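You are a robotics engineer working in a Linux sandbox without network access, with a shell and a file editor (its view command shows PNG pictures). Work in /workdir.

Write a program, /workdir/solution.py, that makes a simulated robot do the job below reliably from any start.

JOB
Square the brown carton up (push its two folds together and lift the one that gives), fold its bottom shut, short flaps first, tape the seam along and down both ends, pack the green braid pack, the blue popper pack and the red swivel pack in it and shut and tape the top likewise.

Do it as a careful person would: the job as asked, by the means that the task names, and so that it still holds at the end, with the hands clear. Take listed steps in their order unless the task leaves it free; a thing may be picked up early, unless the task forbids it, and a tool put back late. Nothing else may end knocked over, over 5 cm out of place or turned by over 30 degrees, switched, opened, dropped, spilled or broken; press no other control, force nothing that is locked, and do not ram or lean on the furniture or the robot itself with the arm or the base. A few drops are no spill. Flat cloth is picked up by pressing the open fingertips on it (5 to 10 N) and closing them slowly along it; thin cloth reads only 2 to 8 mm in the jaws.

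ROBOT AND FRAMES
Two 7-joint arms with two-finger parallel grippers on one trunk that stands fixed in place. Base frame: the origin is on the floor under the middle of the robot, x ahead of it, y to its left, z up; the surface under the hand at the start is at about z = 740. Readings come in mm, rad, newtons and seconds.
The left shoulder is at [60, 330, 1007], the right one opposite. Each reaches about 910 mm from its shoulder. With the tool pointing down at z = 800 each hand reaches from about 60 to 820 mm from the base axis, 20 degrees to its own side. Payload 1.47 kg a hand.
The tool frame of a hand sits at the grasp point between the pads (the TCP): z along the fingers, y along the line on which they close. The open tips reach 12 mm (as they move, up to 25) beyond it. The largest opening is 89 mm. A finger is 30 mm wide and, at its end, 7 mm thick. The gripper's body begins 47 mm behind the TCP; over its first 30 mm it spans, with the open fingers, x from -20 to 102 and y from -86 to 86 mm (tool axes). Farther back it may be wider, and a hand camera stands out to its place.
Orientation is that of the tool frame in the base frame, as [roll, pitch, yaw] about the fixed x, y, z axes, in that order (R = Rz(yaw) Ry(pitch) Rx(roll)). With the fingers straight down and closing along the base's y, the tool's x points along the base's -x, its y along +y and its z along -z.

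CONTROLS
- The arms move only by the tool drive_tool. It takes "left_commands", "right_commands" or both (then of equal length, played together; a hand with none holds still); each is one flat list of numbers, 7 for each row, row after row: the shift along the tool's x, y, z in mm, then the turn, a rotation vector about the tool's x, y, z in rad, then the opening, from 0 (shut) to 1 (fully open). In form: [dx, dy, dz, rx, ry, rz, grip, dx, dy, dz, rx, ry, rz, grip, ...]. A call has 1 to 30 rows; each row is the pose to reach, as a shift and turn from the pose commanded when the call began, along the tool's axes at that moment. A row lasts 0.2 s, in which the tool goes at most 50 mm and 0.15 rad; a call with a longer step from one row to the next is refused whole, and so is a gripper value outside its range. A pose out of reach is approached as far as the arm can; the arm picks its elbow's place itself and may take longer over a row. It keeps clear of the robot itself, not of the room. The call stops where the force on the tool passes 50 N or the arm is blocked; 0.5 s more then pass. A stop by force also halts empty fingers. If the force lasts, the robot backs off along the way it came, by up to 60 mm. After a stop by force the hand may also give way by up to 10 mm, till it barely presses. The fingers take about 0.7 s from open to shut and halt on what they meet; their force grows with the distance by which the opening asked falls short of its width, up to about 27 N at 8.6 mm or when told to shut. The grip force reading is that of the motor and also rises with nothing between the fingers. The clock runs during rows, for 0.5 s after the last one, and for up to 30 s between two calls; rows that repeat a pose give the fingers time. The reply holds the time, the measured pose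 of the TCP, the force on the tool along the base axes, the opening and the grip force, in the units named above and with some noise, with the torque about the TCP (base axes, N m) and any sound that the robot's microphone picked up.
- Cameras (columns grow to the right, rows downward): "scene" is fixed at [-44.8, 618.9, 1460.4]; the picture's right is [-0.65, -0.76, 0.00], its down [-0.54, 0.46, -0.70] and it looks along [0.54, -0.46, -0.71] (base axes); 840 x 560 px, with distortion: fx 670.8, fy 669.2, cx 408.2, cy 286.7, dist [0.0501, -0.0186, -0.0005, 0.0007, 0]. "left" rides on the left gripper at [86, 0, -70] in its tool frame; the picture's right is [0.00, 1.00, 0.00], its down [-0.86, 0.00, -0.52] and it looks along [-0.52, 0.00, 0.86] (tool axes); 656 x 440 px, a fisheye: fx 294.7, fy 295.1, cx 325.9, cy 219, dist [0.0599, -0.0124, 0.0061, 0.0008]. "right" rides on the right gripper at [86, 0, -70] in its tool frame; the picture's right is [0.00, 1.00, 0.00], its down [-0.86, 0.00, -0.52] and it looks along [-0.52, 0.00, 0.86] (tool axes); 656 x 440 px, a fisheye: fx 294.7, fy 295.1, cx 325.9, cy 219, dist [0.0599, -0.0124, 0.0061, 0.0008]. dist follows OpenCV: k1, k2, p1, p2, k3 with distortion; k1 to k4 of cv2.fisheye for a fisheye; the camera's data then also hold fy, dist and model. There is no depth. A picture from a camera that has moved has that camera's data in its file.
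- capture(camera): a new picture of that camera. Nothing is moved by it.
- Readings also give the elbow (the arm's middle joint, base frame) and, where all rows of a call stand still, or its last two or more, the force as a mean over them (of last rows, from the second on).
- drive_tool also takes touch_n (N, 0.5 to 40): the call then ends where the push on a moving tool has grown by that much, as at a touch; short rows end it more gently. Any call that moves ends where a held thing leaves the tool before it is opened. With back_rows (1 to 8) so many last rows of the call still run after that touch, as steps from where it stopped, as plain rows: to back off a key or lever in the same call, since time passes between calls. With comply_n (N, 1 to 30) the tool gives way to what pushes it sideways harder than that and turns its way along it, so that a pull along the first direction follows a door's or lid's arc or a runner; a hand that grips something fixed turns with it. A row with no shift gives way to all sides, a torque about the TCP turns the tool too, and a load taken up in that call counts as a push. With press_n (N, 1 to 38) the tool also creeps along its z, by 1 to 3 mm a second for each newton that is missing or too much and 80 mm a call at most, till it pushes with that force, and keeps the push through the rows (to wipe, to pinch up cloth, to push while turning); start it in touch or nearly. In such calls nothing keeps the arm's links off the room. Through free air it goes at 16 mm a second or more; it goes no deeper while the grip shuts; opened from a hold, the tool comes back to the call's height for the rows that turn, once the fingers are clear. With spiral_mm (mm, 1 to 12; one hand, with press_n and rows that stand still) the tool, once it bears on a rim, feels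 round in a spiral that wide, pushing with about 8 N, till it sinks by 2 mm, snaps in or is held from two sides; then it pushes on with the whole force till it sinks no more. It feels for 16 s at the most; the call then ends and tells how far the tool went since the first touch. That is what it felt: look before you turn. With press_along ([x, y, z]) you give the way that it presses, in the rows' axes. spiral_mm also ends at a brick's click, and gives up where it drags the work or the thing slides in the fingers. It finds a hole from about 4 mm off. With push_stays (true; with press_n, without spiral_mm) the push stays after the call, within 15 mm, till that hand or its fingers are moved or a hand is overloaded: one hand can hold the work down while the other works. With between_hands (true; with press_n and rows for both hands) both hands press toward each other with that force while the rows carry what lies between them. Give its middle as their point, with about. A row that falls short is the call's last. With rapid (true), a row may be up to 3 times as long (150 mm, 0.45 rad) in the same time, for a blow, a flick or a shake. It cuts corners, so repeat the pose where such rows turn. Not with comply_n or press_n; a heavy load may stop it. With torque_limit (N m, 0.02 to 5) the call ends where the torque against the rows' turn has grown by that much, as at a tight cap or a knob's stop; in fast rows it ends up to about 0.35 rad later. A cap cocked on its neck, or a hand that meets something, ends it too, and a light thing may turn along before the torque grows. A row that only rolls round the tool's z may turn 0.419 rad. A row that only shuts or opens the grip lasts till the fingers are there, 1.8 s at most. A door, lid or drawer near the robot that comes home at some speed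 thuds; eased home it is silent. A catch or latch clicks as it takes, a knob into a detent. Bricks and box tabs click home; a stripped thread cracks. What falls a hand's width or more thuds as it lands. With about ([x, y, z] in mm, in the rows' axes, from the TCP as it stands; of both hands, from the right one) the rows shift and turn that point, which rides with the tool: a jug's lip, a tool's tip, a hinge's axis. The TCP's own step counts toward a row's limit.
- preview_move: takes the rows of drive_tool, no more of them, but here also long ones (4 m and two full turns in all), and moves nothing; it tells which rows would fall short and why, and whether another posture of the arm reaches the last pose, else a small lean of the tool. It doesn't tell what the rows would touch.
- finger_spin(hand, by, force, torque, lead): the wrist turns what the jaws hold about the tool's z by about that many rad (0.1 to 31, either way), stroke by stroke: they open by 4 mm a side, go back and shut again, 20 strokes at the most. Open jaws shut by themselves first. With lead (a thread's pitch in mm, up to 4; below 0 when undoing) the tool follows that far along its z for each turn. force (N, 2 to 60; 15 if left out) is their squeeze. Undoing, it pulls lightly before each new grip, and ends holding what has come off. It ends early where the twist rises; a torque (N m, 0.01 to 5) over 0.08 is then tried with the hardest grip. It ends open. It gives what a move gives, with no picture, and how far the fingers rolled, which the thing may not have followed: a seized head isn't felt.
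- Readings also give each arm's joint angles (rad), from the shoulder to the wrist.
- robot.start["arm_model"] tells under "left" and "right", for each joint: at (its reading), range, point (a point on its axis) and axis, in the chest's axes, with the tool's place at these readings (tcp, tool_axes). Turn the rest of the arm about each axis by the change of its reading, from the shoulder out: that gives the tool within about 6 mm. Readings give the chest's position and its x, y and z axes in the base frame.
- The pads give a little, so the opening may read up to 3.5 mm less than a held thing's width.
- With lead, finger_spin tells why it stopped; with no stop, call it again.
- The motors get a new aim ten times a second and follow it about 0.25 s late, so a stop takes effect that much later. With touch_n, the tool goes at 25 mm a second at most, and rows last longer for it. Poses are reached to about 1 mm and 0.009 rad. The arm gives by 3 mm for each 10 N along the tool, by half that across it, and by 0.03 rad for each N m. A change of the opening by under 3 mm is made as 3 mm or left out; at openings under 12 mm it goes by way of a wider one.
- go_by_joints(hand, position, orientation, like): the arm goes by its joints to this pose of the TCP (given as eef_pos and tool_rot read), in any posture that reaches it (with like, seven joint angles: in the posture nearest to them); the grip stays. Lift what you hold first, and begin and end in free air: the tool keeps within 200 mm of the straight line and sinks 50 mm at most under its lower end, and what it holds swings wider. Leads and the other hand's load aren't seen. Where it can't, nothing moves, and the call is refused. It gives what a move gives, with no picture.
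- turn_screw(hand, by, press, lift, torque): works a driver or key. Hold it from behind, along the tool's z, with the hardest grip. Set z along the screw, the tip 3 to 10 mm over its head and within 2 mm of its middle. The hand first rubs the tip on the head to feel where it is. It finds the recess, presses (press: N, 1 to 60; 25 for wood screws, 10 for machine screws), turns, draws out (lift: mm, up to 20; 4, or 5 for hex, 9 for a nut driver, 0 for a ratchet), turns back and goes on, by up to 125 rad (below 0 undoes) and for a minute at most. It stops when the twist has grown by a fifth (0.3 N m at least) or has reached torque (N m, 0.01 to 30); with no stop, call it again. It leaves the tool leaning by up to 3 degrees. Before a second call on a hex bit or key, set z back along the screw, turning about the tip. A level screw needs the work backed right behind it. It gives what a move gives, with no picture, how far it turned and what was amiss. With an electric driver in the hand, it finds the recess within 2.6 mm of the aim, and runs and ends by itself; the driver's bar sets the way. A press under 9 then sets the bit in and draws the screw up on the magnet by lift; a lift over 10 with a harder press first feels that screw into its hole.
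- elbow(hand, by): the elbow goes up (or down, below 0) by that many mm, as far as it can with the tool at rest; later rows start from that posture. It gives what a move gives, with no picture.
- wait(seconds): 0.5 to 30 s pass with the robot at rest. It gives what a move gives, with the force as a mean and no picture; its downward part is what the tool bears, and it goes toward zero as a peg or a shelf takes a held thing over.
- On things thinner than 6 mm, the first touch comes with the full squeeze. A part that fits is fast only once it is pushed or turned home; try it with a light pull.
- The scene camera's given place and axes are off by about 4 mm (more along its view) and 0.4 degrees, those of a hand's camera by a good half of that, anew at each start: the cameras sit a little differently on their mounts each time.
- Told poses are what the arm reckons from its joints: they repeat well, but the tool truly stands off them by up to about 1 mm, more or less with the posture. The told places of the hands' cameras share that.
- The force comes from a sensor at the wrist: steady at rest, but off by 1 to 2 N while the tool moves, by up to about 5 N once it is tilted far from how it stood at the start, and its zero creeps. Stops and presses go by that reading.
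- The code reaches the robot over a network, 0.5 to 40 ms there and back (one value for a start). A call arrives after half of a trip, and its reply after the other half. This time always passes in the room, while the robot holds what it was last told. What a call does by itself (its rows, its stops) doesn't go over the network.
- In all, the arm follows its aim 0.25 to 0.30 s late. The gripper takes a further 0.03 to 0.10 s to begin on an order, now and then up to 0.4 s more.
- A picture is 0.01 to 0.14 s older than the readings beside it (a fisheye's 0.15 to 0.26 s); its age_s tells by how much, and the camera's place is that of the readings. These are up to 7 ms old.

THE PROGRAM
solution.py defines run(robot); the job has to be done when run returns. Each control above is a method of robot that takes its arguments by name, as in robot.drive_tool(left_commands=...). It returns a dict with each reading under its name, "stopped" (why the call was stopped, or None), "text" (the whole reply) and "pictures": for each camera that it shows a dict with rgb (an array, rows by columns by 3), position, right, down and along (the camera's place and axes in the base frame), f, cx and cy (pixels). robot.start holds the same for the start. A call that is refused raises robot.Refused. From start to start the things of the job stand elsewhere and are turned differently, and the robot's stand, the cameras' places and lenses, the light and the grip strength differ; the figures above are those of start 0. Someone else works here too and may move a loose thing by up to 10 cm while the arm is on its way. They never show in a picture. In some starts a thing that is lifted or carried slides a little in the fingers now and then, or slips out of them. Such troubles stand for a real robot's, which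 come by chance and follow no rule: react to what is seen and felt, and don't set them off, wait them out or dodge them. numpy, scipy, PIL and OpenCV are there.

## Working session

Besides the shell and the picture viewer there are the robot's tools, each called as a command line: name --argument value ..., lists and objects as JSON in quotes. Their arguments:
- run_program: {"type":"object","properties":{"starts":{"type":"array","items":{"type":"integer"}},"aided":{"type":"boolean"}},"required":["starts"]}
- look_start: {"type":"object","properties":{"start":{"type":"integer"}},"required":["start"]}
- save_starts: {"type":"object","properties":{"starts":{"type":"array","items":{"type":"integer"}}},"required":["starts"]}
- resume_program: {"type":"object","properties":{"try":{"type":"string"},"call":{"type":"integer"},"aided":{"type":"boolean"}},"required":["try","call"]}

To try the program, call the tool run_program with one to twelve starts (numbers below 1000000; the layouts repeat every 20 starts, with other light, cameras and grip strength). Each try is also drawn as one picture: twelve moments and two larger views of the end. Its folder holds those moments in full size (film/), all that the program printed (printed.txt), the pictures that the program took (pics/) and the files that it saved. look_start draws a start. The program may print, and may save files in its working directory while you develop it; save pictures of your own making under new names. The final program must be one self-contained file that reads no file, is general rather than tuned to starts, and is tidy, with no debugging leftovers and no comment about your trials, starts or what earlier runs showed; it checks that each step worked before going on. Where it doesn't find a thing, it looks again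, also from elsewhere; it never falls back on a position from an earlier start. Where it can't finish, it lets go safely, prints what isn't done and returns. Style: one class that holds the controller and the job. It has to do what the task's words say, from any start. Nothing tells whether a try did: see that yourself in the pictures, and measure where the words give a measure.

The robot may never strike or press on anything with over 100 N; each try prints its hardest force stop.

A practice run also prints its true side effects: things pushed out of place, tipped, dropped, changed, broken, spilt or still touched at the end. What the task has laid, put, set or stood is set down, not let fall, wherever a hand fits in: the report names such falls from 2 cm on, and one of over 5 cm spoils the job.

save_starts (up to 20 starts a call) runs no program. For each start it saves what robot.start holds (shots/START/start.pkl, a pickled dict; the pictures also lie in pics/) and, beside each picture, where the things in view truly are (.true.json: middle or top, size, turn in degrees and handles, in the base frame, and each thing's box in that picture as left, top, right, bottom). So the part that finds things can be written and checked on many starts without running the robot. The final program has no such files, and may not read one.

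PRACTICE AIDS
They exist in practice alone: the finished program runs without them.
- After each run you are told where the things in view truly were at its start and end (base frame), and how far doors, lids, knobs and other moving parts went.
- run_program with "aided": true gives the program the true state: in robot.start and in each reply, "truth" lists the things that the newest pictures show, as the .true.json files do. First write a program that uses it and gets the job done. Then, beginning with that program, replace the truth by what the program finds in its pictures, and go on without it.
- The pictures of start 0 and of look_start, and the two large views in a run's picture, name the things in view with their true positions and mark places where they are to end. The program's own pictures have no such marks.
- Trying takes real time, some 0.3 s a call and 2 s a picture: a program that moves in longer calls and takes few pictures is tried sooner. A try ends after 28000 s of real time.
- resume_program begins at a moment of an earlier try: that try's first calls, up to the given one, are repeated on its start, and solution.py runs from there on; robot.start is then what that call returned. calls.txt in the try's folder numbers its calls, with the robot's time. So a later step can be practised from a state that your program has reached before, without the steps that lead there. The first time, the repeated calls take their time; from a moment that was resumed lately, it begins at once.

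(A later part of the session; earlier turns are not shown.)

```bash
cd /workdir/src; cat f_tape.py g_run.py
```

```text
    # ------------------------------------------------------------------ taping

    def with_gun(self, y, z, slope):
        """The left hand's pose that puts the gun's roller over the seam; the handle leads along y, raised by a slope."""
        return self.lid() @ touching([0, y, z], aim(-X, -cos(slope) * Y - sin(slope) * Z), ROLLER) @ self.gun_grasp

    def gun_ready(self):
        return self.with_gun(200, 130, 55)

    def tack_way(self):
        return [self.with_gun(y, z, 55) for y, z in ((40, 100), (5, 25), (5, ROLLER_RADIUS), (100, ROLLER_RADIUS), (170, 100))]

    def strip_way(self):
        end = HALF_LENGTH + ROLLER_RADIUS
        return [self.with_gun(*station) for station in (
            (0, 110, 80), (-end - 25, 60, 90), (-end - 12, -50, 90), (-end, 12, 90), (-90, 12, 85), (60, 12, 48), (end, 12, 28), (end, -50, 28),
            (end + 80, -10, 35), (end + 70, 100, 50))]

    def slide_gun(self, goal):
        """Takes the lying gun from above and slides it to the pose that goal gives. Gives where it lay."""
        def plan():
            return {'left': [shift(up * Z, T @ STEEP_GRASP) for T, up in ((self.gun, 130), (self.gun, 0), (goal(), 0), (goal(), 130))]}
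        self.set_grip(left=.6)
        way = self.grasp('left', plan, self.find_gun, HANDLE_WIDTH)
        self.drive({'left': way[2]}, step=8)
        lay, self.gun = self.gun, goal()
        self.set_grip(left=.6)
        self.drive({'left': way[3]}, step=15)
        self.find_gun()
        return lay

    def restore_gun(self):
        if self.gun_home is not None and moved(self.gun, self.gun_home) > 20:
            self.slide_gun(lambda: self.gun_home)
            if moved(self.gun, self.gun_home) > 30:
                raise RuntimeError('the tape gun is not in its place')

    def take_gun(self):
        """A gun that lies too near the shoulder for the slanted grasp is first slid away from it."""
        def too_near():
            return 510 - norm(self.gun[:2, 3] - (60, 330))

        def plan():
            if too_near() > 40:
                raise RuntimeError('the tape gun lies too near')
            grasp = self.gun @ GUN_GRASP
            return {'left': [shift(130 * Z, grasp), grasp, shift(260 * Z, grasp), self.gun_ready()]}
        if too_near() > 25:
            lay = self.slide_gun(lambda: shift(max(too_near(), 0) * np.array([.95, .35, 0]), self.gun))
            self.gun_home = lay if self.gun_home is None else self.gun_home
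        self.gun_grasp = GUN_GRASP
        self.set_grip(left=.6)
        way = self.grasp('left', plan, self.find_gun, HANDLE_WIDTH)
        self.load['left'] = carried(inv(GUN_GRASP), GUN_BALLS)
        self.nudge('left', 30 * Z, step=6)
        self.drive({'left': way[2]}, step=20)
        self.check_gun()

    def is_tacked(self):
        view, = self.watch(['right'])
        tacked = np.median([self.tape_contrast(view, y) for y in (45, 60, 75)]) > LEAST_CONTRAST
        self.flaps[self.upper_end()][2:] = 90 if tacked else 51
        return tacked

    def is_taped(self):
        """Glare may hide the tape on the lid from one of the cameras."""
        views = self.watch()
        lid = [max(self.tape_contrast(view, y) for view in views) for y in range(-100, 101, 50)]
        ends = [self.tape_contrast(view, SIDE[view['hand']] * HALF_LENGTH, -24) for view in views]
        return min(lid + ends) > LEAST_CONTRAST

    def tape(self):
        """The right hand holds the carton whenever the gun moves near it."""
        end = self.upper_end()
        if end not in self.taped:
            if self.load['left'] is None:
                self.take_gun()
            else:
                self.travel('left', [self.gun_ready()])
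            if not self.is_tacked():
                self.tack()
                if not self.is_tacked():
                    raise RuntimeError('the tape does not keep the flaps shut')
            self.lay_strip()
        if self.load['left'] is not None:
            self.put_back('left')
            self.find_gun()
        self.let_up()
        if not self.is_taped():
            self.taped.remove(end)
            raise RuntimeError('the tape does not reach along the seam and down both ends')

    def hold_down(self, holder, obstacles, force):
        """Presses on the flaps with the right hand, whose pose at a height over them the holder gives."""
        flaps = self.carton_top() - self.lid()[2, 3]
        self.set_grip(right=.65)
        self.approach(lambda: {'right': [holder(flaps + 65), holder(0)]}, lambda: self.find_box(['right']), obstacles)
        self.drive({'right': holder(flaps + 12)}, step=20)
        self.drive({'right': holder(4)}, step=6)
        self.press('right', force)
        if abs((self.at('right') - holder(0))[2, 3]) > 7:
            raise RuntimeError('the flaps do not shut')

    def let_up(self):
        if (self.at('right') - self.lid())[2, 3] < 60:
            self.nudge('right', 20 * Z, step=4)
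            self.nudge('right', [-40, -40, 110], step=20, loose=True)

    def sweep_of(self, way):
        """Balls that fill the left arm and the gun along a way."""
        return self.balls('left', self.postures('left', way, NOTHING)[1][0]).reshape(-1, 4)

    def tack(self):
        """Holds the long flaps shut and tapes them together beside the hand."""
        def holder(up):
            return self.lid() @ touching([0, -75, up], rot(X, 30) @ aim(-Z, -Y), (15, 0, 20))
        self.hold_down(holder, self.sweep_of(self.tack_way()), 14)
        self.travel('left', [self.gun_ready(), *self.tack_way()])
        self.check_gun()
        way = self.tack_way()
        self.travel('left', way)
        self.drive({'left': way[1]}, step=20, rest=1)
        if not self.push('left', -Z, 7, 25):
            raise RuntimeError('the roller did not meet the flaps')
        self.nudge('left', way[3][:3, 3] - way[2][:3, 3], step=5)
        self.nudge('left', 15 * Z, step=5)
        self.drive({'left': [way[4], self.gun_ready()]}, step=15, loose=True)
        self.let_up()
        self.flaps[self.upper_end()][:] = 90

    def lay_strip(self):
        """Holds the carton and lays one strip up one end, along the seam and down the other end."""
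        def holder(up):
            return self.lid() @ touching([72, -70, up], rot(Z, -22) @ rot(Y, 29) @ UPRIGHT, (15, 0, 20))

        def offset(y, z, slope):
            return self.box[:3, :3].T @ (self.aimed['left'] - self.with_gun(y, z, slope))[:3, 3]
        self.hold_down(holder, self.sweep_of(self.strip_way()), 20)
        self.travel('left', self.strip_way())
        self.check_gun()
        way, seam, end, bite = self.strip_way(), self.box[:3, 1], HALF_LENGTH + ROLLER_RADIUS, 5
        self.drive({'left': way[:2]})
        self.drive({'left': way[2]}, step=15, rest=1)
        zero = self.force('left')
        if not self.push('left', seam, 5.5, 35, give=1.6):
            raise RuntimeError('the roller did not meet the end wall')
        deep = offset(-end, -50, 90)[1]
        self.drive({'left': [self.with_gun(deep - end, -4, 90), self.with_gun(deep + 6 - end, 6, 90),
                             self.with_gun(-100, ROLLER_RADIUS - bite, 87)]}, step=4)
        for y, slope in ((-40, 72), (30, 55), (HALF_LENGTH - 25, 36), (HALF_LENGTH - 5, 30)):
            bite += np.clip(.7 * (7 - self.pushing('left', -Z, zero)), -4, 4)
            self.drive({'left': self.with_gun(y, ROLLER_RADIUS - bite, slope)}, step=5)
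        self.drive({'left': [self.with_gun(end - 3, ROLLER_RADIUS - bite, 28), self.with_gun(end + 6, 2, 28),
                             self.with_gun(end + 6, -8, 28)]}, step=4, rest=1)
        if not self.push('left', -seam, 5.5, 30, give=1.6):
            raise RuntimeError('the roller did not meet the other end wall')
        self.nudge('left', -42 * Z, step=4)
        self.nudge('left', 25 * seam, step=5)
        self.taped.append(self.upper_end())
        self.drive({'left': way[-2:]}, step=15, loose=True)

    # ------------------------------------------------------------------ packing

    def room_beside(self, colour, T):
        """How far the other packs keep from the sides of a pack at a pose."""
        length, width, _ = self.size[colour]
        others = [outline(self.packs[other], self.size[other]) for other in self.packs if other != colour]
        x, y, _ = np.abs(place(inv(T), np.reshape(others, (-1, 3)))).T
        return y[x < length / 2 + 3].min(initial=999) - width / 2

    def facing(self, colour, T):
        """Of the right hand's two poses on a pack, half a turn apart, the one that suits its berth and spares the carton."""
        def merit(grasp):
            return grasp[:3, 0] @ rot(Z, BERTHS[colour].turn / 3)[:, 0] + min(self.carton_gap(carried(grasp, GRIPPER_BALLS)[None])[0], 25) / 5
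        return max([self.packs[colour] @ pose(0 * Z, rot(Z, half)) @ T for half in (0, 180)], key=merit)

    def free_pack(self, colour):
        """Draws a pack away from a neighbour that leaves no room for a finger."""
        (_, width, height), T = self.size[colour], self.packs[colour]
        least = min(self.room_beside(colour, T), 5) - 1
        for by in sorted(itertools.product(range(-120, 121, 15), range(-40, 41, 5), [0]), key=norm):
            rooms = [self.room_beside(colour, T @ pose(t * np.array(by))) for t in (.25, .5, .75, 1)]
            borne = T[2, 3] < BOARD - 1 or self.on_board(T @ pose(by), 10)
            if rooms[-1] > FINGER_ROOM + 5 and min(rooms) > least and borne:
                self.set_grip(right=(width - 24) / 89)
                return self.drag('right', lambda: self.facing(colour, touching(height * Z, UPRIGHT, (0, 0, 24))), T[:3, :3] @ by,
                                 lambda: self.find_pack(colour))
        raise RuntimeError(f'no room beside the {colour} pack')

    def in_hand(self, colour):
        (length, _, height), berth = self.size[colour], BERTHS[colour]
        return touching([-berth.ahead * length / PACKS[colour][0], 0, height - 15], rot(Y, berth.lean) @ UPRIGHT, (0, 0, 22))

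    def entry(self, colour):
        """The right hand's way from over the carton, where it leans toward its shoulder, to just over a pack's berth."""
        (turn, lean, x, y, _), grasp = BERTHS[colour], self.in_hand(colour)
        low, rim = FLOOR + grasp[2, 3], HALF_HEIGHT + LONG_HINGE[2] + LONG_FLAP
        if turn:
            stations = ((0, .7 * y, rim + 60), (0, .7 * y, rim), (0, .7 * y, low + 50), (0, y, low + 46), (0, y, low + 4))
        else:       # across the seam the camera just fits between the long flaps: it goes in first and leans on the far one
            stations = [(x + aside, y, z) for aside, z in ((-6, rim + 60), (-7, rim), (-8, rim - 55), (-8, rim - 73), (8, rim - 74),
                                                           (8, rim - 90), (0, rim - 100), (0, low + 4))]
        return [self.box @ pose(station, rot(X, 10 * (k == 0)) @ rot(Z, turn) @ grasp[:3, :3]) for k, station in enumerate(stations)]

    def take_pack(self, colour):
        def plan():
            grasp, entry = self.facing(colour, self.in_hand(colour)), self.entry(colour)
            return {'right': [shift(130 * Z, grasp), grasp, shift(220 * Z, grasp), shift(15 * Z, entry[0]), entry[1], entry[-1]]}

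        def look():
            off = self.find_pack(colour)
            if self.room_beside(colour, self.packs[colour]) > FINGER_ROOM:
                return off
            self.nudge('right', max(self.packs[colour][2, 3] + 170 - self.at('right')[2, 3], 0) * Z)
            self.free_pack(colour)
            self.set_grip(right=(width + 13) / 89)
            return np.inf
        length, width, _ = self.size[colour]
        self.set_grip(right=(width + 13) / 89)
        way = self.grasp('right', plan, look, width)
        self.load['right'] = carried(inv(self.in_hand(colour)), np.array([[x, 0, 15, 26] for x in (26 - length / 2, length / 2 - 26)]))
        self.nudge('right', 20 * Z, step=6)
        self.drive({'right': way[2]}, step=25)

    def put_in(self, colour):
        """Sets the held pack down on the carton's floor or, if that has failed twice, on a pack that lies in its berth."""
        way = self.entry(colour)
        self.travel('right', [shift(15 * Z, way[0]), way[1], way[-1]])
        self.find_box()
        way = self.entry(colour)
        self.drive({'right': way[0]})
        if self.drive({'right': way[1:]}, step=5, touch_n=6) and (self.at('right') - way[-1])[2, 3] > (10 if self.attempt < 2 else 40):
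            raise RuntimeError('the hand did not get into the carton')
        if not self.push('right', -Z, 2.5, 20):
            raise RuntimeError("the carton's floor was not felt")
        self.load['right'] = None
        self.set_grip(right=(self.size[colour][1] + 6) / 89)
        self.nudge('right', 25 * Z, step=6)
        self.drive({'right': [shift((way[1] - self.aimed['right'])[2, 3] * Z, self.aimed['right']), way[0]]}, step=12, loose=True)

    def in_carton(self, colour):
        """Whether the cameras see 12 square cm of a pack's colour inside the carton."""
        views = self.watch()
        inside = place(self.box, list(itertools.product(range(-75, 76, 10), range(-110, 111, 10), [FLOOR + 25])))
        return max(np.count_nonzero(self.sample(view, self.coloured(view, colour) * view['clear'], inside)) for view in views) > 12

    def pack(self, colour):
        """A pack that has slipped from the fingers may lie in the carton already."""
        if self.load['right'] is not None or not (self.attempt and self.in_carton(colour)):
            if self.load['right'] is None:
                self.take_pack(colour)
            self.put_in(colour)
            if not self.in_carton(colour):
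                raise RuntimeError(f'the {colour} pack is not seen in the carton')
        del self.packs[colour]

    # ------------------------------------------------------------------ the job

    def steps(self):
        return [('finding the things', lambda: self.spot is not None or self.survey()),
                ('squaring the carton', self.square),
                ('standing it bottom up', lambda: self.turn_to(180)),
                ('folding the bottom', self.fold),
                ('turning it for the tape', lambda: self.turn_to(180, TAPING_YAW)),
                ('taping the bottom', self.tape),
                ('standing it upright', lambda: self.turn_to(0)),
                *[(f'packing the {colour} pack', lambda colour=colour: self.pack(colour)) for colour in PACKS],
                ('folding the top', self.fold),
                ('turning it for the tape again', lambda: self.turn_to(0, TAPING_YAW)),
                ('taping the top', self.tape),
                ('putting the tape gun in its place', self.restore_gun)]

    def recover(self):
        """Gets clear after a failure and finds out anew how things stand."""
        self.back_off()
        self.survey()

    def persist(self, step):
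        """Tries a step several times. Gives what went wrong at last, or None."""
        for self.attempt in range(4):
            try:
                if self.attempt:
                    self.recover()
                step()
                return None
            except (RuntimeError, self.robot.Refused) as error:
                trouble = error
        return trouble

    def let_go(self):
        with suppress(RuntimeError, self.robot.Refused):
            self.back_off()
        for hand in HANDS:
            with suppress(RuntimeError, self.robot.Refused):
                if self.load[hand] is not None:
                    self.put_back(hand)
        with suppress(RuntimeError, self.robot.Refused):
            self.restore_gun()

    def work(self):
        steps = self.steps()
        for done, (_, step) in enumerate(steps):
            trouble = self.persist(step)
            if trouble:
                self.let_go()
                print(f'Stopped because {trouble}. Not done: ' + '; '.join(name for name, _ in steps[done:]) + '.')
                return
        print('The carton is packed and taped.')
```

```bash
cd /workdir/src; cat z_dev.py mk.py y_final.py; cat ../dev/sm ../dev/vw.py ../dev/ends.py ../dev/ed.py; ls /workdir /workdir/dev; ls /workdir/tries 2>/dev/null | tail -30
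```

```text
import pickle, time, traceback, base64
LOG = open('log.txt', 'w')
def log(*a): print(*a, file=LOG, flush=True)
KEEP = 'grip load back spot box board roll wall flaps gun gun_grasp gun_home packs size taped taken_from aimed arm_model chest mount white'.split()
NAMES = {'green': 'green braid pack', 'blue': 'blue popper pack', 'red': 'red swivel pack'}

class Dev(CartonPacker):
    def __init__(self, robot):
        self.saved = pickle.loads(base64.b64decode(RESUME)) if RESUME else None
        if self.saved: robot.start['arm_model'] = self.saved['arm_model']; robot.start.setdefault('chest position', self.saved['chest'])
        super().__init__(robot)
        self.n = 0; self.nfail = 0; self.truth = {}; self.fresh = {}; self.npic = 0; self.step = ''
        if self.saved: self.__dict__.update(self.saved)
        for t in robot.start.get('truth') or []: self.truth[t['name']] = t

    def who(self):
        st = [f for f in traceback.extract_stack()[:-2] if f.name not in ('call', 'drive', 'nudge', 'run', '<lambda>', '<module>', 'work', 'move', 'who', 'persist', 'logged', 'press', '<listcomp>', '_run_code')]
        return '/'.join(f'{f.name[:12]}' for f in st[-2:]) + f':{st[-1].lineno}'

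    def call(self, control, **a):
        t0 = time.time()
        try: r = super().call(control, **a)
        except self.robot.Refused as e:
            log('   REFUSED', control, str(e)[:150]); raise
        self.n += 1
        for t in r.get('truth') or []: self.truth[t['name']] = self.fresh[t['name']] = t
        if control != 'capture' and (control != 'go_by_joints' or r['stopped']):
            L = self.state
            extra = ' | '.join(l for l in r['text'].split('\n') if not l.startswith(('left_', 'right_', 'chest', 'time', 'left joints', 'right joints', 'stops so far')))
            extra = __import__("re").sub("hardest press of base, trunk or arm so far: (\\d+) N", r"h\1", extra)
            extra = extra.replace("the force on the tool changed by as much as was asked; the commanded pose now lies on the row's line, as far along as the tool got", 'touch')
            hands = [h for h in HANDS if h + '_commands' in a or a.get('hand') == h or control == 'wait' or (L[h + '_ft_force'][2] > 5)]
            log(f'{self.n} {L["time"]:.0f}s', control[:2], self.who(), *['%s%s f%s o%.0f' % (h[0].upper(), np.round(L[h + '_eef_pos']).astype(int).tolist(), np.round(L[h + '_ft_force'], 1).tolist(), L[h + '_opening']) for h in hands], self.angles(), extra[:170])
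        return r

    def angles(self):
        t = self.truth
        if 'brown carton' not in t: return ''
        g = lambda n: '%.0f' % abs(t['brown carton ' + n]['now']) if 'brown carton ' + n in t else '?'
        c = t['brown carton']; e = 'top' if self.roll == 0 else 'bottom'
        s = 'w%s %s %s %d/%d' % (g('left wall'), ','.join(g(f'{s} {e} flap') for s in ('right', 'left', 'back', 'front')), np.array(c['centre']).astype(int).tolist(), c['yaw'] + 90, c['tilt'])
        if s == getattr(self, 'lasts', ''): return ''
        self.lasts = s
        return '<' + s + '>'

    def travel(self, hand, way, obstacles=NOTHING):
        super().travel(hand, way, obstacles)
        c = self.follow(hand, self.joints(hand)[None], way, np.vstack([self.arm_balls(OTHER[hand]), obstacles]))[0][0]
        if c > 2: log('   COST %.1f' % c, hand, np.degrees(self.joints(hand)).round().astype(int).tolist())

    def route(self, hand, target, around, attempt):
        t0 = time.process_time(); r = super().route(hand, target, around, attempt)
        log('   route' if r else '   NOROUTE', hand, attempt, len(r), np.degrees(self.joints(hand)).round().astype(int).tolist(), np.degrees(target).round().astype(int).tolist(), '%.1fs' % (time.process_time() - t0))
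        return r

    def swing(self, hand, route):
        ok = super().swing(hand, route)
        if not ok: log('   SWINGFAIL', hand, np.degrees(self.joints(hand)).round().astype(int).tolist())
        return ok

    def in_reach(self, hand, way):
        rows = [v for T in way for v in self.row(hand, T)]
        t = self.robot.preview_move(**{hand + '_commands': rows})['text']; self.n += 1
        if 'fall short' in t and 'joint 7' not in t: log('   preview', t[:120])
        return 'fall short' not in t

    def picture(self, hand):
        r = self.call('capture', camera=hand); p = r['pictures'][hand]
        self.npic += 1
        d = dict(p); d['rgb'] = cv2.imencode('.png', p['rgb'])[1]
        tag = [f.name for f in traceback.extract_stack() if f.name.startswith(('find_', 'check_', 'watch', 'survey'))]
        pickle.dump(dict(pic=d, hand=hand, n=self.n, truth=r.get('truth'), state={k: v for k, v in self.state.items() if k not in ('pictures', 'truth', 'text')}, step=self.step, who=[f.name for f in traceback.extract_stack()][-6:], me={k: getattr(self, k) for k in KEEP}), open(f'p{self.npic:03d}_{hand}_{tag[0] if tag else ""}.pkl', 'wb'))
        return p

    def work(self):
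        for k, (name, step) in enumerate(self.steps()):
            if self.saved and k < self.saved['k']: continue
            if k > LAST: break
            self.step = name
            pickle.dump(dict({a: getattr(self, a) for a in KEEP}, k=k, n=self.n, truth=self.truth), open(f's{k:02d}.state', 'wb'))
            log('==', k, name, 'call', self.n)
            if self.persist(lambda: self.logged(step)):
                self.let_go(); print('GAVE UP', name); return
        else: print('done')

    def logged(self, step, *a):
        try: return step(*a)
        except (RuntimeError, self.robot.Refused) as e:
            log('FAILED', self.step, e); print('FAILED', self.step, 'call', self.n, str(e)[:90]); self.nfail += 1
            if self.nfail > FAILS: raise SystemExit
            raise

    def recover(self): self.logged(super().recover)

    def look(self, hand, target):
        if getattr(self, 'looked', 0) != self.n: self.fresh = {}
        v = super().look(hand, target); self.looked = self.n
        return v

    def calibrate(self, views):
        super().calibrate(views)
        log('   mount', *[np.append(m[:3, 3], np.degrees(Rotation.from_matrix(m[:3, :3]).as_rotvec())).round(2).tolist() for m in self.mount.values()])

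    def off(self, name, T, TT):
        if TT is None: return ''
        e = inv(TT) @ T; a = wrap(heading(e), 180); bad = norm(e[:3, 3]) > 5 or abs(a) > 2.5
        return ('VISBAD ' if bad else '') + 'err %.1f %.1f %.1f %.1f' % (*e[:3, 3], a)

    def true_pose(self, name, z):
        t = self.fresh.get(name)
        return t and flat_pose(*t['centre'][:2], t['yaw'], t['centre'][2] - z)

    def true_box(self):
        t = self.fresh; wall = self.wall
        for n in ('left wall', 'right wall'):
            if 'brown carton ' + n in t: wall = t['brown carton ' + n]['now']
        c = t.get('brown carton') or t.get('brown carton inside')
        if not c: return None
        yaw = wrap(c['yaw'] + 90, 180); R = rot(Z, yaw) @ rot(Y, self.roll)
        F = np.array(c['centre']) if 'brown carton' in t else c['top'] - R @ [-86.7, 0, -44.3]
        return flat_pose(*(F + R @ [-1.7 - 85 * sin(wall), -85 * cos(wall), 0])[:2], yaw)

    def seek(self, views, name, guesses, reach, turn):
        try: k, T = super().seek(views, name, guesses, reach, turn)
        except RuntimeError as e: log('   not found', name); raise
        c = name.split()[0]
        TT = self.true_pose(NAMES[c], PACKS[c][2] / 2) if c in NAMES else self.true_pose('red tape gun', 0) if c == 'tape' else self.true_pose('order board', 7) if c == 'board' else self.true_box()
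        log('   seek', name, k, T[:3, 3].round().astype(int).tolist(), '%.0f sup %.3f' % (heading(T), self.support(views, guesses[k][0], T)), self.off(name, T, TT))
        return k, T

    def log_box(self, what, views):
        e = self.upper_end()
        log('  ', what, self.box[:2, 3].round().astype(int).tolist(), '%.1f' % heading(self.box), 'w%.0f' % self.wall, self.flaps[e].astype(int).tolist() if e else '', 'sup %.3f' % self.support(views, carton_shape(self.roll, self.wall, self.flaps), self.box), self.off('box', self.box, self.true_box()), self.angles())

    def seek_box(self, hands):
        old = self.box; views = super().seek_box(hands)
        if moved(old, self.box) > 10: log('   MOVED box', (inv(old) @ self.box)[:2, 3].round(), round(heading(self.box) - heading(old)))
        if not any(f.name == 'watch' for f in traceback.extract_stack()): self.log_box('box', views)
        return views

    def watch(self, hands=HANDS, measure=None):
        views = super().watch(hands, measure); self.log_box('watch', views); return views

    def find_things(self, views):
        for t in self.truth.values(): self.fresh.setdefault(t['name'], t)
        super().find_things(views); log('   spot', self.spot.round(), 'back', np.round(self.back))

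    def find_again(self, views):
        super().find_again(views); log('   sizes', self.size)

    def in_carton(self, colour):
        r = super().in_carton(colour); t = self.fresh.get(NAMES[colour])
        log('   in carton', colour, r, t and (place(inv(self.box), t['centre']).round().tolist(), round(wrap(t['yaw'] - heading(self.box), 180)), t.get('tilt'))); return r

    def tape_contrast(self, view, y, z=0):
        c = super().tape_contrast(view, y, z); self.cs = getattr(self, 'cs', []) + [round(float(c), 2)]; return c

    def is_tacked(self):
        self.cs = []; r = super().is_tacked(); log('   tape', self.cs, r); return r

    def is_taped(self):
        self.cs = []; r = super().is_taped(); log('   tape', self.cs, r); return r

    def find_gun(self):
        d = super().find_gun()
        if d > 8: log('   MOVED gun %.0f' % d); print('moved gun %.0f' % d)
        return d

    def find_pack(self, colour):
        d = super().find_pack(colour); log('   room %.0f' % self.room_beside(colour, self.packs[colour]))
        if d > 8: log('   MOVED', colour, round(d)); print('moved', colour, round(d))
        return d

    def check_gun(self):
        super().check_gun(); G = self.at('left') @ inv(self.gun_grasp); D = GUN_GRASP @ inv(self.gun_grasp); s = ''
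        g = self.fresh.get('red tape gun')
        if g and g.get('handles'):
            c, h = place(inv(G), g['centre']), place(inv(G), g['handles'][0]); a = np.degrees(np.arctan2(h[2] - c[2], c[0] - h[0]))
            s = 'err %s pitch %.1f roller z %.1f' % (c.round(1).tolist(), a, c[2] - 142 * sin(a))
        log('   gun in hand', D[:3, 3].round(1).tolist(), '%.1f' % np.degrees(np.arcsin(-D[2, 0])), s)

    def entry(self, colour):
        t = self.fresh.get(NAMES[colour])
        if t and self.load['right'] is not None and self.looked == self.n and getattr(self, 'said', 0) != self.n:
            self.said = self.n; log('   pack in hand', place(self.in_hand(colour) @ inv(self.at('right')), t['centre']).round(1).tolist(), 'tilt', t.get('tilt'))
        return super().entry(colour)


def run(robot):
    try: Dev(robot).work()
    except SystemExit: print('STOPPED')
#!/usr/bin/env python3
"""mk.py aided|dev|final [last=K] [from=RUN:K]"""
import sys, glob, base64, pickle, os, py_compile
mode = sys.argv[1]; opt = dict(a.split('=') for a in sys.argv[2:])
parts = sorted(glob.glob('/workdir/src/[a-g]_*.py'))
s = ''.join(open(p).read() for p in parts)
if mode == 'final':
    s += open('/workdir/src/y_final.py').read()
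else:
    res = None
    if 'from' in opt:
        r, k = opt['from'].split(':'); r, _, st = r.partition('s'); d = glob.glob(f'/workdir/runs/{int(r):03d}_start{st or "*"}')[0]
        b = open(f'{d}/s{int(k):02d}.state', 'rb').read(); res = base64.b64encode(b).decode()
        print('resume', os.path.basename(d), 'call', pickle.loads(b)['n'])
    s += open('/workdir/src/z_dev.py').read() + f"\nFAILS = {opt.get('fails', 4)}\nLAST = {opt.get('last', 99)}\nRESUME = {res!r}\n"
open('/workdir/solution.py', 'w').write(s); py_compile.compile('/workdir/solution.py', doraise=True)


def run(robot):
    CartonPacker(robot).work()
#!/bin/bash
# sm RUN [pattern]: the notable lines of each try
for d in /workdir/runs/$(printf %03d $1)_*; do echo "#### $(basename $d)"; grep -E "${2:-FAILED|VISBAD|MOVED|COST|NOROUTE|SWINGFAIL|not found|tape \[}" $d/log.txt | cut -c1-${3:-190}; grep -A12 Traceback $d/printed.txt | tail -n 4; done
import sys, glob, pickle, cv2, numpy as np
def rundir(r):
    r = str(r)
    if r == '-': return sorted(glob.glob('/workdir/runs/*'))[-1]
    a, _, s = r.partition('s')
    return glob.glob(f'/workdir/runs/{int(a):03d}_start{s or "*"}')[0]
def loadp(f):
    d = pickle.load(open(f, 'rb')); d['pic']['rgb'] = cv2.imdecode(d['pic']['rgb'], 1); r = f.split('/')[-2]; d['name'] = r[1:3] + 's' + r.split('start')[1] + ' ' + f.split('/')[-1][1:-4]; d['file'] = f
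    return d
def get(r, k): return loadp(glob.glob(rundir(r) + f'/p{int(k):03d}_*.pkl')[0])
def tile(ims, cols=2, out='/workdir/tmp/a.png', width=1400):
    w = min(max(i.shape[1] for i in ims), width // cols)
    ims = [cv2.resize(i, (w, i.shape[0] * w // i.shape[1]), interpolation=cv2.INTER_AREA) for i in ims]
    h = max(i.shape[0] for i in ims)
    W = np.zeros((h * ((len(ims) + cols - 1) // cols), w * cols, 3), np.uint8)
    for k, i in enumerate(ims): W[k // cols * h:k // cols * h + i.shape[0], k % cols * w:k % cols * w + w] = i
    cv2.imwrite(out, W)
def label(im, s):
    cv2.putText(im, s, (4, 22), 0, .8, (0, 255, 255), 2); return im
if __name__ == '__main__':
    cols = int(sys.argv[1]); ims = []; r = '-'
    for a in sys.argv[2:]:
        if ':' in a: r, a = a.split(':')
        d = get(r, a); ims.append(label(d['pic']['rgb'][..., ::-1].copy(), d['name']))
    tile(ims, cols)
"""ends.py RUNS: rectified end walls (left, right) after each taping; ticks every 10 mm"""
from t10 import *
import sys
rows = []
for run in sys.argv[1:]:
  row = []; last = {}
  for g in groups(run):
    if g[0]['tag'] == 'watch' and len(g) == 2 and g[0]['step'].startswith('taping'): last[g[0]['step']] = g
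  for g in last.values():
    p = packer(g); views = [p.look(h, p.lid()[:3, 3]) for h in HANDS]; p.box = p.fit(views, carton_shape(p.roll, 90, p.flaps), p.box, (12, 12, 0, 0, 0, 4))
    for v in views:
        zs, xs = np.mgrid[15:-105:-.8, -60:60:.8]; P = np.stack([xs, np.full_like(xs, SIDE[v['hand']] * HALF_LENGTH), zs], -1).reshape(-1, 3)
        im = np.stack([np.concatenate([p.sample(v, v['rgb'][..., c], place(p.lid(), P[k:k + 20000])) for k in range(0, len(P), 20000)]) for c in (2, 1, 0)], -1).reshape(*xs.shape, 3)
        im = np.clip(im * 130 / np.median(im[40:, :, 2]), 0, 255).astype(np.uint8)
        for z in range(0, 100, 10): im[int((15 + z) / .8), :8 if z % 50 else 20] = 255
        cv2.putText(im, run + v['hand'][0], (50, 145), 0, .45, (255, 255, 255), 1); row.append(im)
  rows.append(np.hstack(row + [row[0] * 0] * (4 - len(row))))
rows += [rows[0] * 0] * (len(rows) % 2)
cv2.imwrite('/workdir/tmp/a.png', np.vstack([np.hstack(rows[k:k + 2]) for k in range(0, len(rows), 2)]))
import os
os.chdir('/workdir/src')
def sub(f, a, b, n=1):
    s = open(f).read(); assert a in s, (f, a); open(f, 'w').write(s.replace(a, b) if n == 0 else s.replace(a, b, n))
def between(f, a, b, new):
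    s = open(f).read(); i = s.index(a); j = s.index(b, i) if b else len(s); open(f, 'w').write(s[:i] + new + s[j:])
/workdir:
__pycache__
dev
pics
runs
shots
solution.py
src
start0
tmp

/workdir/dev:
base.py
crop.py
e1.py
e10.py
e11.py
e12.py
e13.py
e14.py
e15.py
e16.py
e17.py
e2.py
e3.py
e4.py
e5.py
e6.py
e7.py
e8.py
e9.py
ed.py
ends.py
ev.py
ev2.py
ev3.py
ev4.py
ev5.py
ev6.py
exp.py
gun.py
kin.py
lay.py
lg
mk.sh
off.py
reg.py
reg2.py
sm
t1.py
t10.py
t11.py
t12.py
t13.py
t14.py
t15.py
t2.py
t3.py
t4.py
t5.py
t6.py
t7.py
t8.py
t9.py
tools.py
vis.py
vw.py
```

```bash
cd /workdir/runs; for r in 041_start14 041_start12 041_start15; do echo "### $r"; awk '/== 5/,/== 6/' $r/log.txt | grep -E "lay_strip|gun in hand|tape \[" | tail -n 22 | cut -c1-200; done
```

```text
### 041_start14
253 415s dr lay_strip/hold_down:1212 R[569, 28, 965] f[-0.3, -0.9, -0.4] o58  
254 416s dr lay_strip/hold_down:1213 R[570, 28, 957] f[-0.2, -1.0, -0.6] o58  
255 419s dr lay_strip/hold_down:1214 R[570, 29, 954] f[-3.2, -4.0, 19.6] o60  
   gun in hand [-2.0, -1.1, -26.8] -1.6 err [-1.4, 1.2, 3.9] pitch 2.3 roller z -1.9
262 426s dr tape/lay_strip:1256 L[421, -33, 1179] f[-0.3, -0.4, -3.8] o22 R[570, 29, 954] f[-2.4, -3.2, 19.0] o60  
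263 429s dr tape/lay_strip:1257 L[428, -22, 1069] f[-0.3, 0.3, -3.5] o22 R[570, 29, 954] f[-2.8, -3.9, 19.4] o60  
264 431s dr lay_strip/push:301 L[436, -7, 1069] f[-1.0, -0.9, -3.5] o22 R[570, 29, 954] f[-2.8, -3.6, 19.4] o60  stopped in row 9 (left hand): touch
265 432s dr lay_strip/push:308 L[438, -4, 1069] f[-2.6, -3.7, -3.1] o22 R[570, 29, 954] f[-2.5, -3.6, 19.2] o60  heard: rip
266 437s dr tape/lay_strip:1262 L[454, 29, 1132] f[-0.7, -0.7, 4.2] o22 R[570, 29, 954] f[-2.5, -3.6, 19.1] o60  heard: rip, rip
267 442s dr tape/lay_strip:1266 L[508, 125, 1132] f[-0.7, -0.5, 1.8] o22 R[570, 29, 954] f[-2.6, -3.8, 19.3] o60  heard: rip, rip, rip
268 448s dr tape/lay_strip:1266 L[570, 235, 1115] f[-0.1, -0.8, 0.1] o22 R[571, 29, 954] f[-2.9, -4.1, 19.7] o60  heard: rip, rip, rip, rip
269 454s dr tape/lay_strip:1266 L[629, 341, 1078] f[-0.4, -0.1, 0.4] o22 R[571, 29, 954] f[-2.3, -3.4, 19.1] o60  heard: rip, rip, rip
270 456s dr tape/lay_strip:1266 L[646, 371, 1062] f[-0.7, -0.2, 1.4] o22 R[571, 29, 954] f[-2.8, -3.9, 19.5] o60  heard: rip
271 459s dr tape/lay_strip:1267 L[659, 395, 1046] f[-0.3, 0.2, -3.9] o22 R[571, 29, 953] f[-2.6, -3.5, 19.2] o60  
272 461s dr lay_strip/push:301 L[655, 387, 1046] f[-0.3, -0.1, -4.0] o22 R[571, 29, 953] f[-2.7, -3.6, 19.5] o60  heard: rip | stopped in row 6 (left hand): touch
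273 462s dr lay_strip/push:308 L[653, 387, 1047] f[1.9, 3.9, -4.3] o22 R[571, 29, 953] f[-2.7, -3.7, 19.5] o60  
274 463s dr lay_strip/push:308 L[652, 386, 1047] f[2.2, 5.3, -3.4] o22 R[571, 29, 953] f[-2.7, -3.7, 19.4] o60  
275 466s dr tape/lay_strip:1271 L[655, 397, 1017] f[8.7, 17.8, 15.2] o25 R[571, 26, 954] f[-3.5, -7.6, 20.2] o61 <w90 90,90,90,90 [469, 159, 876] -29/90> 
276 468s dr tape/lay_strip:1272 L[664, 402, 1004] f[-0.5, -0.1, -4.1] o22 R[571, 26, 954] f[-3.8, -7.2, 20.3] o60 <w90 90,90,90,90 [468, 160, 876] -29/90> 
277 472s dr tape/lay_strip:1274 L[666, 402, 1197] f[-0.6, 0.3, -4.1] o22 R[571, 26, 954] f[-3.7, -6.7, 20.1] o60  heard: snap
   gun in hand [-3.3, -2.7, -26.0] 0.7 err [-1.5, 2.2, 1.2] pitch 1.7 roller z -3.0
   tape [0.7, 0.73, 0.69, 0.72, 0.68, 0.74, 0.67, 0.73, 0.66, 0.75, 0.14, 0.63] True
### 041_start12
   tape [0.77, 0.77, 0.77] True
265 442s dr lay_strip/hold_down:1212 R[418, 6, 965] f[0.6, 0.0, -0.2] o58  
266 443s dr lay_strip/hold_down:1213 R[419, 6, 956] f[0.5, 0.0, 0.0] o58  
267 446s dr lay_strip/hold_down:1214 R[420, 7, 954] f[-1.1, -3.1, 20.6] o60  
   gun in hand [1.0, -0.6, -2.9] -1.4 err [0.2, -0.1, 2.6] pitch 1.3 roller z -0.7
280 468s dr tape/lay_strip:1256 L[292, -66, 1184] f[-2.7, -0.3, -3.6] o22 R[420, 7, 954] f[-1.3, -3.3, 20.7] o60  
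281 470s dr tape/lay_strip:1257 L[298, -54, 1074] f[-2.9, -0.4, -3.7] o22 R[420, 7, 954] f[-1.1, -3.3, 20.9] o60  
282 473s dr lay_strip/push:301 L[305, -40, 1074] f[-3.2, -1.1, -4.1] o22 R[420, 7, 954] f[-1.1, -3.1, 20.7] o60  stopped in row 9 (left hand): touch
283 474s dr lay_strip/push:308 L[307, -36, 1074] f[-4.9, -4.5, -4.0] o22 R[420, 7, 954] f[-1.0, -3.0, 21.0] o60  heard: rip
284 479s dr tape/lay_strip:1262 L[326, -4, 1137] f[-3.3, -0.7, 5.1] o22 R[420, 7, 954] f[-0.5, -2.3, 20.5] o60 <w90 90,90,90,90 [318, 145, 876] -30/90> heard: rip, rip, rip
285 484s dr tape/lay_strip:1266 L[382, 93, 1136] f[-3.4, -0.8, 2.8] o22 R[420, 7, 954] f[-0.4, -2.0, 20.3] o60  heard: rip, rip
286 490s dr tape/lay_strip:1266 L[443, 202, 1119] f[-3.1, -0.1, 0.1] o22 R[420, 7, 954] f[-0.7, -2.1, 20.9] o59  heard: rip, rip, rip, rip
287 496s dr tape/lay_strip:1266 L[505, 309, 1081] f[-4.2, 0.8, -1.0] o22 R[420, 7, 954] f[-0.4, -2.1, 20.5] o59  heard: rip, rip, rip
288 498s dr tape/lay_strip:1266 L[521, 338, 1064] f[-4.3, 0.6, 0.0] o22 R[420, 7, 954] f[-0.5, -2.1, 20.4] o59  heard: rip
289 502s dr tape/lay_strip:1267 L[535, 362, 1047] f[-3.8, 0.8, -4.7] o22 R[420, 7, 954] f[-0.5, -2.2, 20.5] o59  
290 504s dr lay_strip/push:301 L[532, 356, 1047] f[-3.5, 1.2, -5.3] o22 R[420, 7, 954] f[-0.6, -2.3, 20.7] o59  stopped in row 5 (left hand): touch
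291 505s dr lay_strip/push:308 L[530, 354, 1046] f[-1.7, 4.9, -5.2] o22 R[420, 7, 954] f[-0.7, -2.3, 20.9] o60  heard: rip
292 507s dr tape/lay_strip:1271 L[529, 352, 1005] f[-3.2, 1.9, -4.8] o22 R[420, 6, 954] f[-1.6, -5.1, 19.4] o60 <w90 90,90,90,90 [315, 141, 876] -29/90> heard: rip
293 509s dr tape/lay_strip:1272 L[541, 373, 1004] f[-4.0, 0.6, -5.0] o22 R[420, 6, 954] f[-1.7, -5.2, 19.6] o60  
294 513s dr tape/lay_strip:1274 L[538, 369, 1199] f[-3.4, 0.5, -4.3] o22 R[420, 6, 954] f[-1.4, -4.8, 19.1] o60  heard: snap
   gun in hand [1.2, -1.3, -0.3] -1.6 err [-2.1, 2.4, 0.6] pitch 0.3 roller z -0.3
   tape [0.69, 0.73, 0.67, 0.73, 0.66, 0.73, 0.65, 0.73, 0.64, 0.74, 0.39, 0.67] True
### 041_start15
293 444s dr lay_strip/hold_down:1212 R[473, -13, 965] f[-0.2, 0.2, 0.5] o58  
294 445s dr lay_strip/hold_down:1213 R[473, -14, 956] f[-0.4, -0.1, 0.3] o58  
295 447s dr lay_strip/hold_down:1214 R[474, -13, 954] f[-2.9, -3.5, 20.2] o60  
   gun in hand [-0.4, -1.4, -4.3] 4.3 err [0.5, 1.4, 0.8] pitch 1.0 roller z -1.7
302 456s dr tape/lay_strip:1256 L[348, -86, 1182] f[0.3, -0.2, -3.7] o22 R[474, -13, 954] f[-2.0, -1.9, 20.1] o60  
303 458s dr tape/lay_strip:1257 L[355, -75, 1072] f[0.4, 0.1, -3.9] o22 R[474, -13, 954] f[-2.3, -2.2, 20.4] o60  
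304 460s dr lay_strip/push:301 L[363, -60, 1072] f[-0.2, -1.3, -3.5] o22 R[474, -13, 954] f[-2.4, -2.2, 20.3] o60  stopped in row 9 (left hand): touch
305 461s dr lay_strip/push:308 L[366, -56, 1073] f[-1.8, -3.2, -3.8] o22 R[474, -13, 954] f[-2.1, -1.9, 20.2] o60  
306 462s dr lay_strip/push:308 L[366, -55, 1073] f[-2.6, -4.4, -3.7] o22 R[474, -13, 954] f[-2.1, -2.2, 20.3] o60  heard: rip
307 467s dr tape/lay_strip:1262 L[383, -26, 1136] f[-0.4, -1.0, 3.9] o22 R[474, -13, 954] f[-2.1, -2.0, 20.3] o60  heard: rip, rip
308 472s dr tape/lay_strip:1266 L[440, 71, 1136] f[0.0, -0.8, 3.1] o22 R[474, -13, 954] f[-2.1, -1.9, 20.2] o60  heard: rip, rip, rip
309 478s dr tape/lay_strip:1266 L[503, 180, 1118] f[0.2, -0.9, -0.3] o22 R[474, -13, 954] f[-2.2, -1.8, 20.0] o60  heard: rip, rip, rip, rip
310 484s dr tape/lay_strip:1266 L[564, 286, 1080] f[0.1, 0.1, -0.7] o22 R[474, -13, 954] f[-2.3, -1.8, 20.3] o60  heard: rip, rip, rip
311 486s dr tape/lay_strip:1266 L[582, 315, 1064] f[-0.3, -0.3, 1.7] o22 R[474, -13, 954] f[-2.2, -1.9, 20.2] o60  heard: rip
312 490s dr tape/lay_strip:1267 L[596, 340, 1047] f[0.6, 0.1, -4.0] o22 R[474, -13, 954] f[-2.2, -1.8, 20.3] o60  
313 491s dr lay_strip/push:301 L[591, 333, 1047] f[0.9, 1.0, -4.1] o22 R[474, -13, 954] f[-2.4, -1.9, 20.3] o60  stopped in row 5 (left hand): touch
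314 492s dr lay_strip/push:308 L[589, 332, 1047] f[2.9, 4.6, -3.6] o22 R[474, -13, 954] f[-2.5, -2.0, 20.3] o60  heard: rip
315 495s dr tape/lay_strip:1271 L[589, 330, 1005] f[1.5, 2.9, -3.2] o22 R[475, -14, 954] f[-2.6, -4.8, 21.1] o60 <w90 90,90,90,90 [371, 121, 876] -29/90> heard: rip
316 497s dr tape/lay_strip:1272 L[601, 350, 1004] f[0.3, 0.1, -4.2] o22 R[475, -14, 954] f[-2.6, -4.4, 20.9] o60  
317 500s dr tape/lay_strip:1274 L[601, 346, 1199] f[0.5, 0.3, -3.8] o22 R[475, -14, 954] f[-2.1, -3.6, 20.4] o60  heard: snap
   gun in hand [-0.9, -0.9, -5.4] 3.5 err [-0.2, 1.2, 0.8] pitch 1.9 roller z -3.8
   tape [0.65, 0.71, 0.64, 0.73, 0.64, 0.74, 0.6, 0.75, 0.62, 0.79, 0.49, 0.62] True
```

```bash
cd /workdir/runs; grep -h "gun in hand" 04*/log.txt | head -60; ls 041_start14 | head -130 | tr '\n' ' '
```

```text
   gun in hand [2.2, -2.6, -7.6] 3.3 err [-1.7, 2.5, 3.2] pitch 2.2 roller z -2.2
   gun in hand [1.8, -0.2, -9.9] 3.1 err [-1.1, 1.1, 4.8] pitch 2.2 roller z -0.5
   gun in hand [1.2, -1.5, -7.8] 4.1 err [-1.3, 1.5, 3.4] pitch 1.5 roller z -0.3
   gun in hand [2.3, -2.3, -1.8] 3.0 err [-1.5, 3.8, -1.2] pitch 1.7 roller z -5.4
   gun in hand [0.6, -1.0, -0.8] 4.8 err [0.5, -0.0, -1.7] pitch 0.1 roller z -1.9
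   gun in hand [0.1, -1.4, 0.1] 5.1 err [2.1, 1.1, -1.7] pitch -0.6 roller z -0.3
   gun in hand [0.7, -2.7, 0.1] 4.7 err [-0.2, 4.0, -3.2] pitch 0.0 roller z -3.3
   gun in hand [1.5, -2.3, -1.6] 2.9 err [-1.1, 3.1, -1.1] pitch 1.7 roller z -5.3
   gun in hand [-1.7, 0.0, -0.2] 4.9 err [1.4, 0.7, -1.1] pitch -0.3 roller z -0.3
   gun in hand [-1.5, -1.3, -1.5] 4.5 err [0.3, 0.0, -1.0] pitch 0.6 roller z -2.6
   gun in hand [-4.0, -2.5, -0.7] 0.6 err [-2.0, 3.6, -1.4] pitch 2.0 roller z -6.2
   gun in hand [1.9, -1.1, -4.2] 3.4 err [-0.4, 2.3, 1.4] pitch 1.3 roller z -1.9
   gun in hand [1.3, -1.2, -3.7] 4.6 err [-0.2, 0.9, 1.1] pitch -0.3 roller z 1.8
   gun in hand [1.2, -0.9, -3.7] 4.5 err [-0.4, 0.8, 0.7] pitch 0.8 roller z -1.2
   gun in hand [-5.1, -1.1, -3.5] 3.9 err [0.2, 2.1, 0.5] pitch 0.8 roller z -1.6
   gun in hand [0.0, -1.9, -3.9] 4.1 err [-1.0, 2.2, 0.4] pitch 0.8 roller z -1.7
   gun in hand [0.5, -1.4, -4.5] 4.4 err [-0.3, 0.9, 1.9] pitch 0.2 roller z 1.4
   gun in hand [0.2, -1.2, -3.3] 4.8 err [-0.1, 1.0, -0.1] pitch 0.4 roller z -1.2
   gun in hand [-4.1, -1.1, -5.2] 3.7 err [-0.4, 1.3, 1.5] pitch 1.7 roller z -2.6
   gun in hand [-14.9, 0.6, -10.4] 8.0 err [17.3, -0.3, -14.8] pitch 7.6 roller z -33.7
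   gun in hand [-1.3, -2.1, -24.9] 17.2 err [1.6, 2.4, -1.4] pitch -1.8 roller z 3.1
   gun in hand [0.5, -1.5, -29.4] 15.6 err [-0.7, 1.1, 2.3] pitch -0.1 roller z 2.4
   gun in hand [0.2, -2.5, -28.7] 15.4 err [-1.2, 2.5, 0.9] pitch 0.2 roller z 0.5
   gun in hand [2.1, -2.3, -3.6] 3.7 err [-1.0, 2.8, 0.7] pitch 1.4 roller z -2.9
   gun in hand [1.5, -0.4, -3.0] 4.1 err [0.3, 0.7, 1.9] pitch 0.5 roller z 0.7
   gun in hand [1.7, -1.0, -5.1] 3.7 err [0.3, 1.2, 2.9] pitch 0.4 roller z 1.8
   gun in hand [0.2, -2.1, -3.4] 3.6 err [-0.3, 2.8, 1.8] pitch 1.0 roller z -0.7
   gun in hand [2.3, -0.2, -1.5] -1.6 err [-1.6, 1.0, 1.4] pitch 1.1 roller z -1.4
   gun in hand [1.2, -0.3, -4.0] -2.4 err [-1.0, -1.1, 3.8] pitch 2.5 roller z -2.3
   gun in hand [1.0, -0.6, -2.9] -1.4 err [0.2, -0.1, 2.6] pitch 1.3 roller z -0.7
   gun in hand [1.2, -1.3, -0.3] -1.6 err [-2.1, 2.4, 0.6] pitch 0.3 roller z -0.3
   gun in hand [0.4, -0.6, -0.9] 0.5 err [-2.2, 2.6, 0.9] pitch 1.2 roller z -2.1
   gun in hand [-0.5, 0.3, -3.6] 3.9 err [-0.1, -0.8, 2.5] pitch 0.3 roller z 1.8
   gun in hand [-1.0, -0.0, -3.2] 4.0 err [0.4, 0.7, 2.7] pitch -0.2 roller z 3.3
   gun in hand [-0.1, -1.1, -2.8] 2.2 err [-2.7, 1.9, 1.6] pitch 1.3 roller z -1.7
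   gun in hand [-9.0, -3.4, -10.3] 9.2 err [7.1, 3.4, -12.2] pitch -9.0 roller z 9.9
   gun in hand [-2.8, -1.9, -22.6] 1.5 err [0.6, 1.4, 0.0] pitch -1.3 roller z 3.3
   gun in hand [-2.0, -1.1, -26.8] -1.6 err [-1.4, 1.2, 3.9] pitch 2.3 roller z -1.9
   gun in hand [-3.3, -2.7, -26.0] 0.7 err [-1.5, 2.2, 1.2] pitch 1.7 roller z -3.0
   gun in hand [-0.3, -1.9, -4.4] 4.8 err [-0.1, 2.4, 0.1] pitch 0.3 roller z -0.6
   gun in hand [0.0, -1.0, -3.9] 4.8 err [0.7, 1.0, 0.4] pitch 0.7 roller z -1.3
   gun in hand [-0.4, -1.4, -4.3] 4.3 err [0.5, 1.4, 0.8] pitch 1.0 roller z -1.7
   gun in hand [-0.9, -0.9, -5.4] 3.5 err [-0.2, 1.2, 0.8] pitch 1.9 roller z -3.8
   gun in hand [-0.3, -1.3, -0.8] -0.7 err [0.3, 2.1, -0.1] pitch 1.2 roller z -3.0
   gun in hand [-2.7, -0.1, 0.6] 1.0 err [1.7, 1.5, -1.1] pitch -0.4 roller z -0.1
   gun in hand [-0.3, -1.7, -1.4] 2.1 err [1.6, 2.0, -0.2] pitch 0.8 roller z -2.1
   gun in hand [-0.2, -1.9, -4.2] 4.5 err [0.7, 2.7, -0.6] pitch 1.3 roller z -3.8
   gun in hand [0.7, -2.5, -3.0] 4.3 err [-0.6, 2.2, -0.6] pitch 0.7 roller z -2.4
   gun in hand [-0.3, 0.4, -3.4] 5.2 err [0.7, 0.2, -1.1] pitch 0.2 roller z -1.7
   gun in hand [-0.3, -0.4, -3.6] 4.8 err [0.7, 0.5, -0.3] pitch 0.7 roller z -2.1
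   gun in hand [-3.8, -1.1, -3.4] 4.2 err [-0.4, 1.4, -0.4] pitch 1.5 roller z -4.2
   gun in hand [2.0, -2.0, -3.3] 4.3 err [-0.0, 1.7, -0.2] pitch 1.0 roller z -2.7
   gun in hand [2.2, 0.3, -5.3] 3.8 err [-0.9, 0.2, 0.7] pitch 2.0 roller z -4.2
   gun in hand [1.0, -0.0, -6.3] 3.7 err [-0.8, 0.4, 1.9] pitch 1.7 roller z -2.3
   gun in hand [-0.8, -1.1, -5.8] 4.1 err [-0.8, 1.5, 1.0] pitch 2.0 roller z -4.0
   gun in hand [1.0, -1.0, -4.7] 3.7 err [-0.8, 1.8, 0.7] pitch 1.6 roller z -3.1
   gun in hand [-0.3, -1.0, -5.1] 3.6 err [-0.4, 2.3, 1.1] pitch 1.7 roller z -3.0
   gun in hand [-0.5, -2.1, -4.1] 4.6 err [1.0, 3.0, -0.1] pitch 0.7 roller z -1.7
   gun in hand [1.4, -2.0, -4.5] 5.1 err [-0.2, 2.0, -0.2] pitch 0.8 roller z -2.2
   gun in hand [-0.7, -1.7, -4.4] 5.7 err [0.2, 1.1, -1.5] pitch 0.5 roller z -2.7
calls.txt film film.png log.txt p001_right_survey.pkl p002_right_survey.pkl p003_right_survey.pkl p004_right_survey.pkl p005_left_survey.pkl p006_left_survey.pkl p007_left_survey.pkl p008_left_survey.pkl p009_left_find_box.pkl p010_right_find_box.pkl p011_left_watch.pkl p012_right_watch.pkl p013_left_find_box.pkl p014_right_find_box.pkl p015_left_watch.pkl p016_right_watch.pkl p017_left_find_box.pkl p018_right_find_box.pkl p019_left_watch.pkl p020_right_watch.pkl p021_left_find_box.pkl p022_right_find_box.pkl p023_left_find_box.pkl p024_right_find_box.pkl p025_left_watch.pkl p026_right_watch.pkl p027_left_find_box.pkl p028_right_find_box.pkl p029_left_watch.pkl p030_right_watch.pkl p031_left_find_gun.pkl p032_left_find_gun.pkl p033_left_check_gun.pkl p034_right_watch.pkl p035_right_find_box.pkl p036_left_check_gun.pkl p037_right_watch.pkl p038_right_find_box.pkl p039_left_check_gun.pkl p040_left_check_gun.pkl p041_left_find_gun.pkl p042_left_watch.pkl p043_right_watch.pkl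 p044_left_find_box.pkl p045_right_find_box.pkl p046_left_watch.pkl p047_right_watch.pkl p048_left_find_box.pkl p049_right_find_box.pkl p050_left_watch.pkl p051_right_watch.pkl p052_right_find_pack.pkl p053_right_find_pack.pkl p054_left_find_box.pkl p055_right_find_box.pkl p056_left_watch.pkl p057_right_watch.pkl p058_right_find_pack.pkl p059_right_find_pack.pkl p060_left_find_box.pkl p061_right_find_box.pkl p062_left_watch.pkl p063_right_watch.pkl p064_right_find_pack.pkl p065_right_find_pack.pkl p066_left_find_box.pkl p067_right_find_box.pkl p068_left_watch.pkl p069_right_watch.pkl p070_left_find_box.pkl p071_right_find_box.pkl p072_left_watch.pkl p073_right_watch.pkl p074_left_find_box.pkl p075_right_find_box.pkl p076_left_find_box.pkl p077_right_find_box.pkl p078_left_watch.pkl p079_right_watch.pkl p080_left_find_box.pkl p081_right_find_box.pkl p082_left_watch.pkl p083_right_watch.pkl p084_left_find_gun.pkl p085_left_find_gun.pkl p086_right_survey.pkl p087_right_survey.pkl p088_left_survey.pkl p089_left_survey.pkl p090_right_survey.pkl p091_right_survey.pkl p092_left_survey.pkl p093_left_survey.pkl p094_right_survey.pkl p095_right_survey.pkl p096_left_survey.pkl p097_left_survey.pkl pics printed.txt s00.state s01.state s02.state s03.state s04.state s05.state s06.state s07.state s08.state s09.state s10.state s11.state s12.state solution.py 
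```

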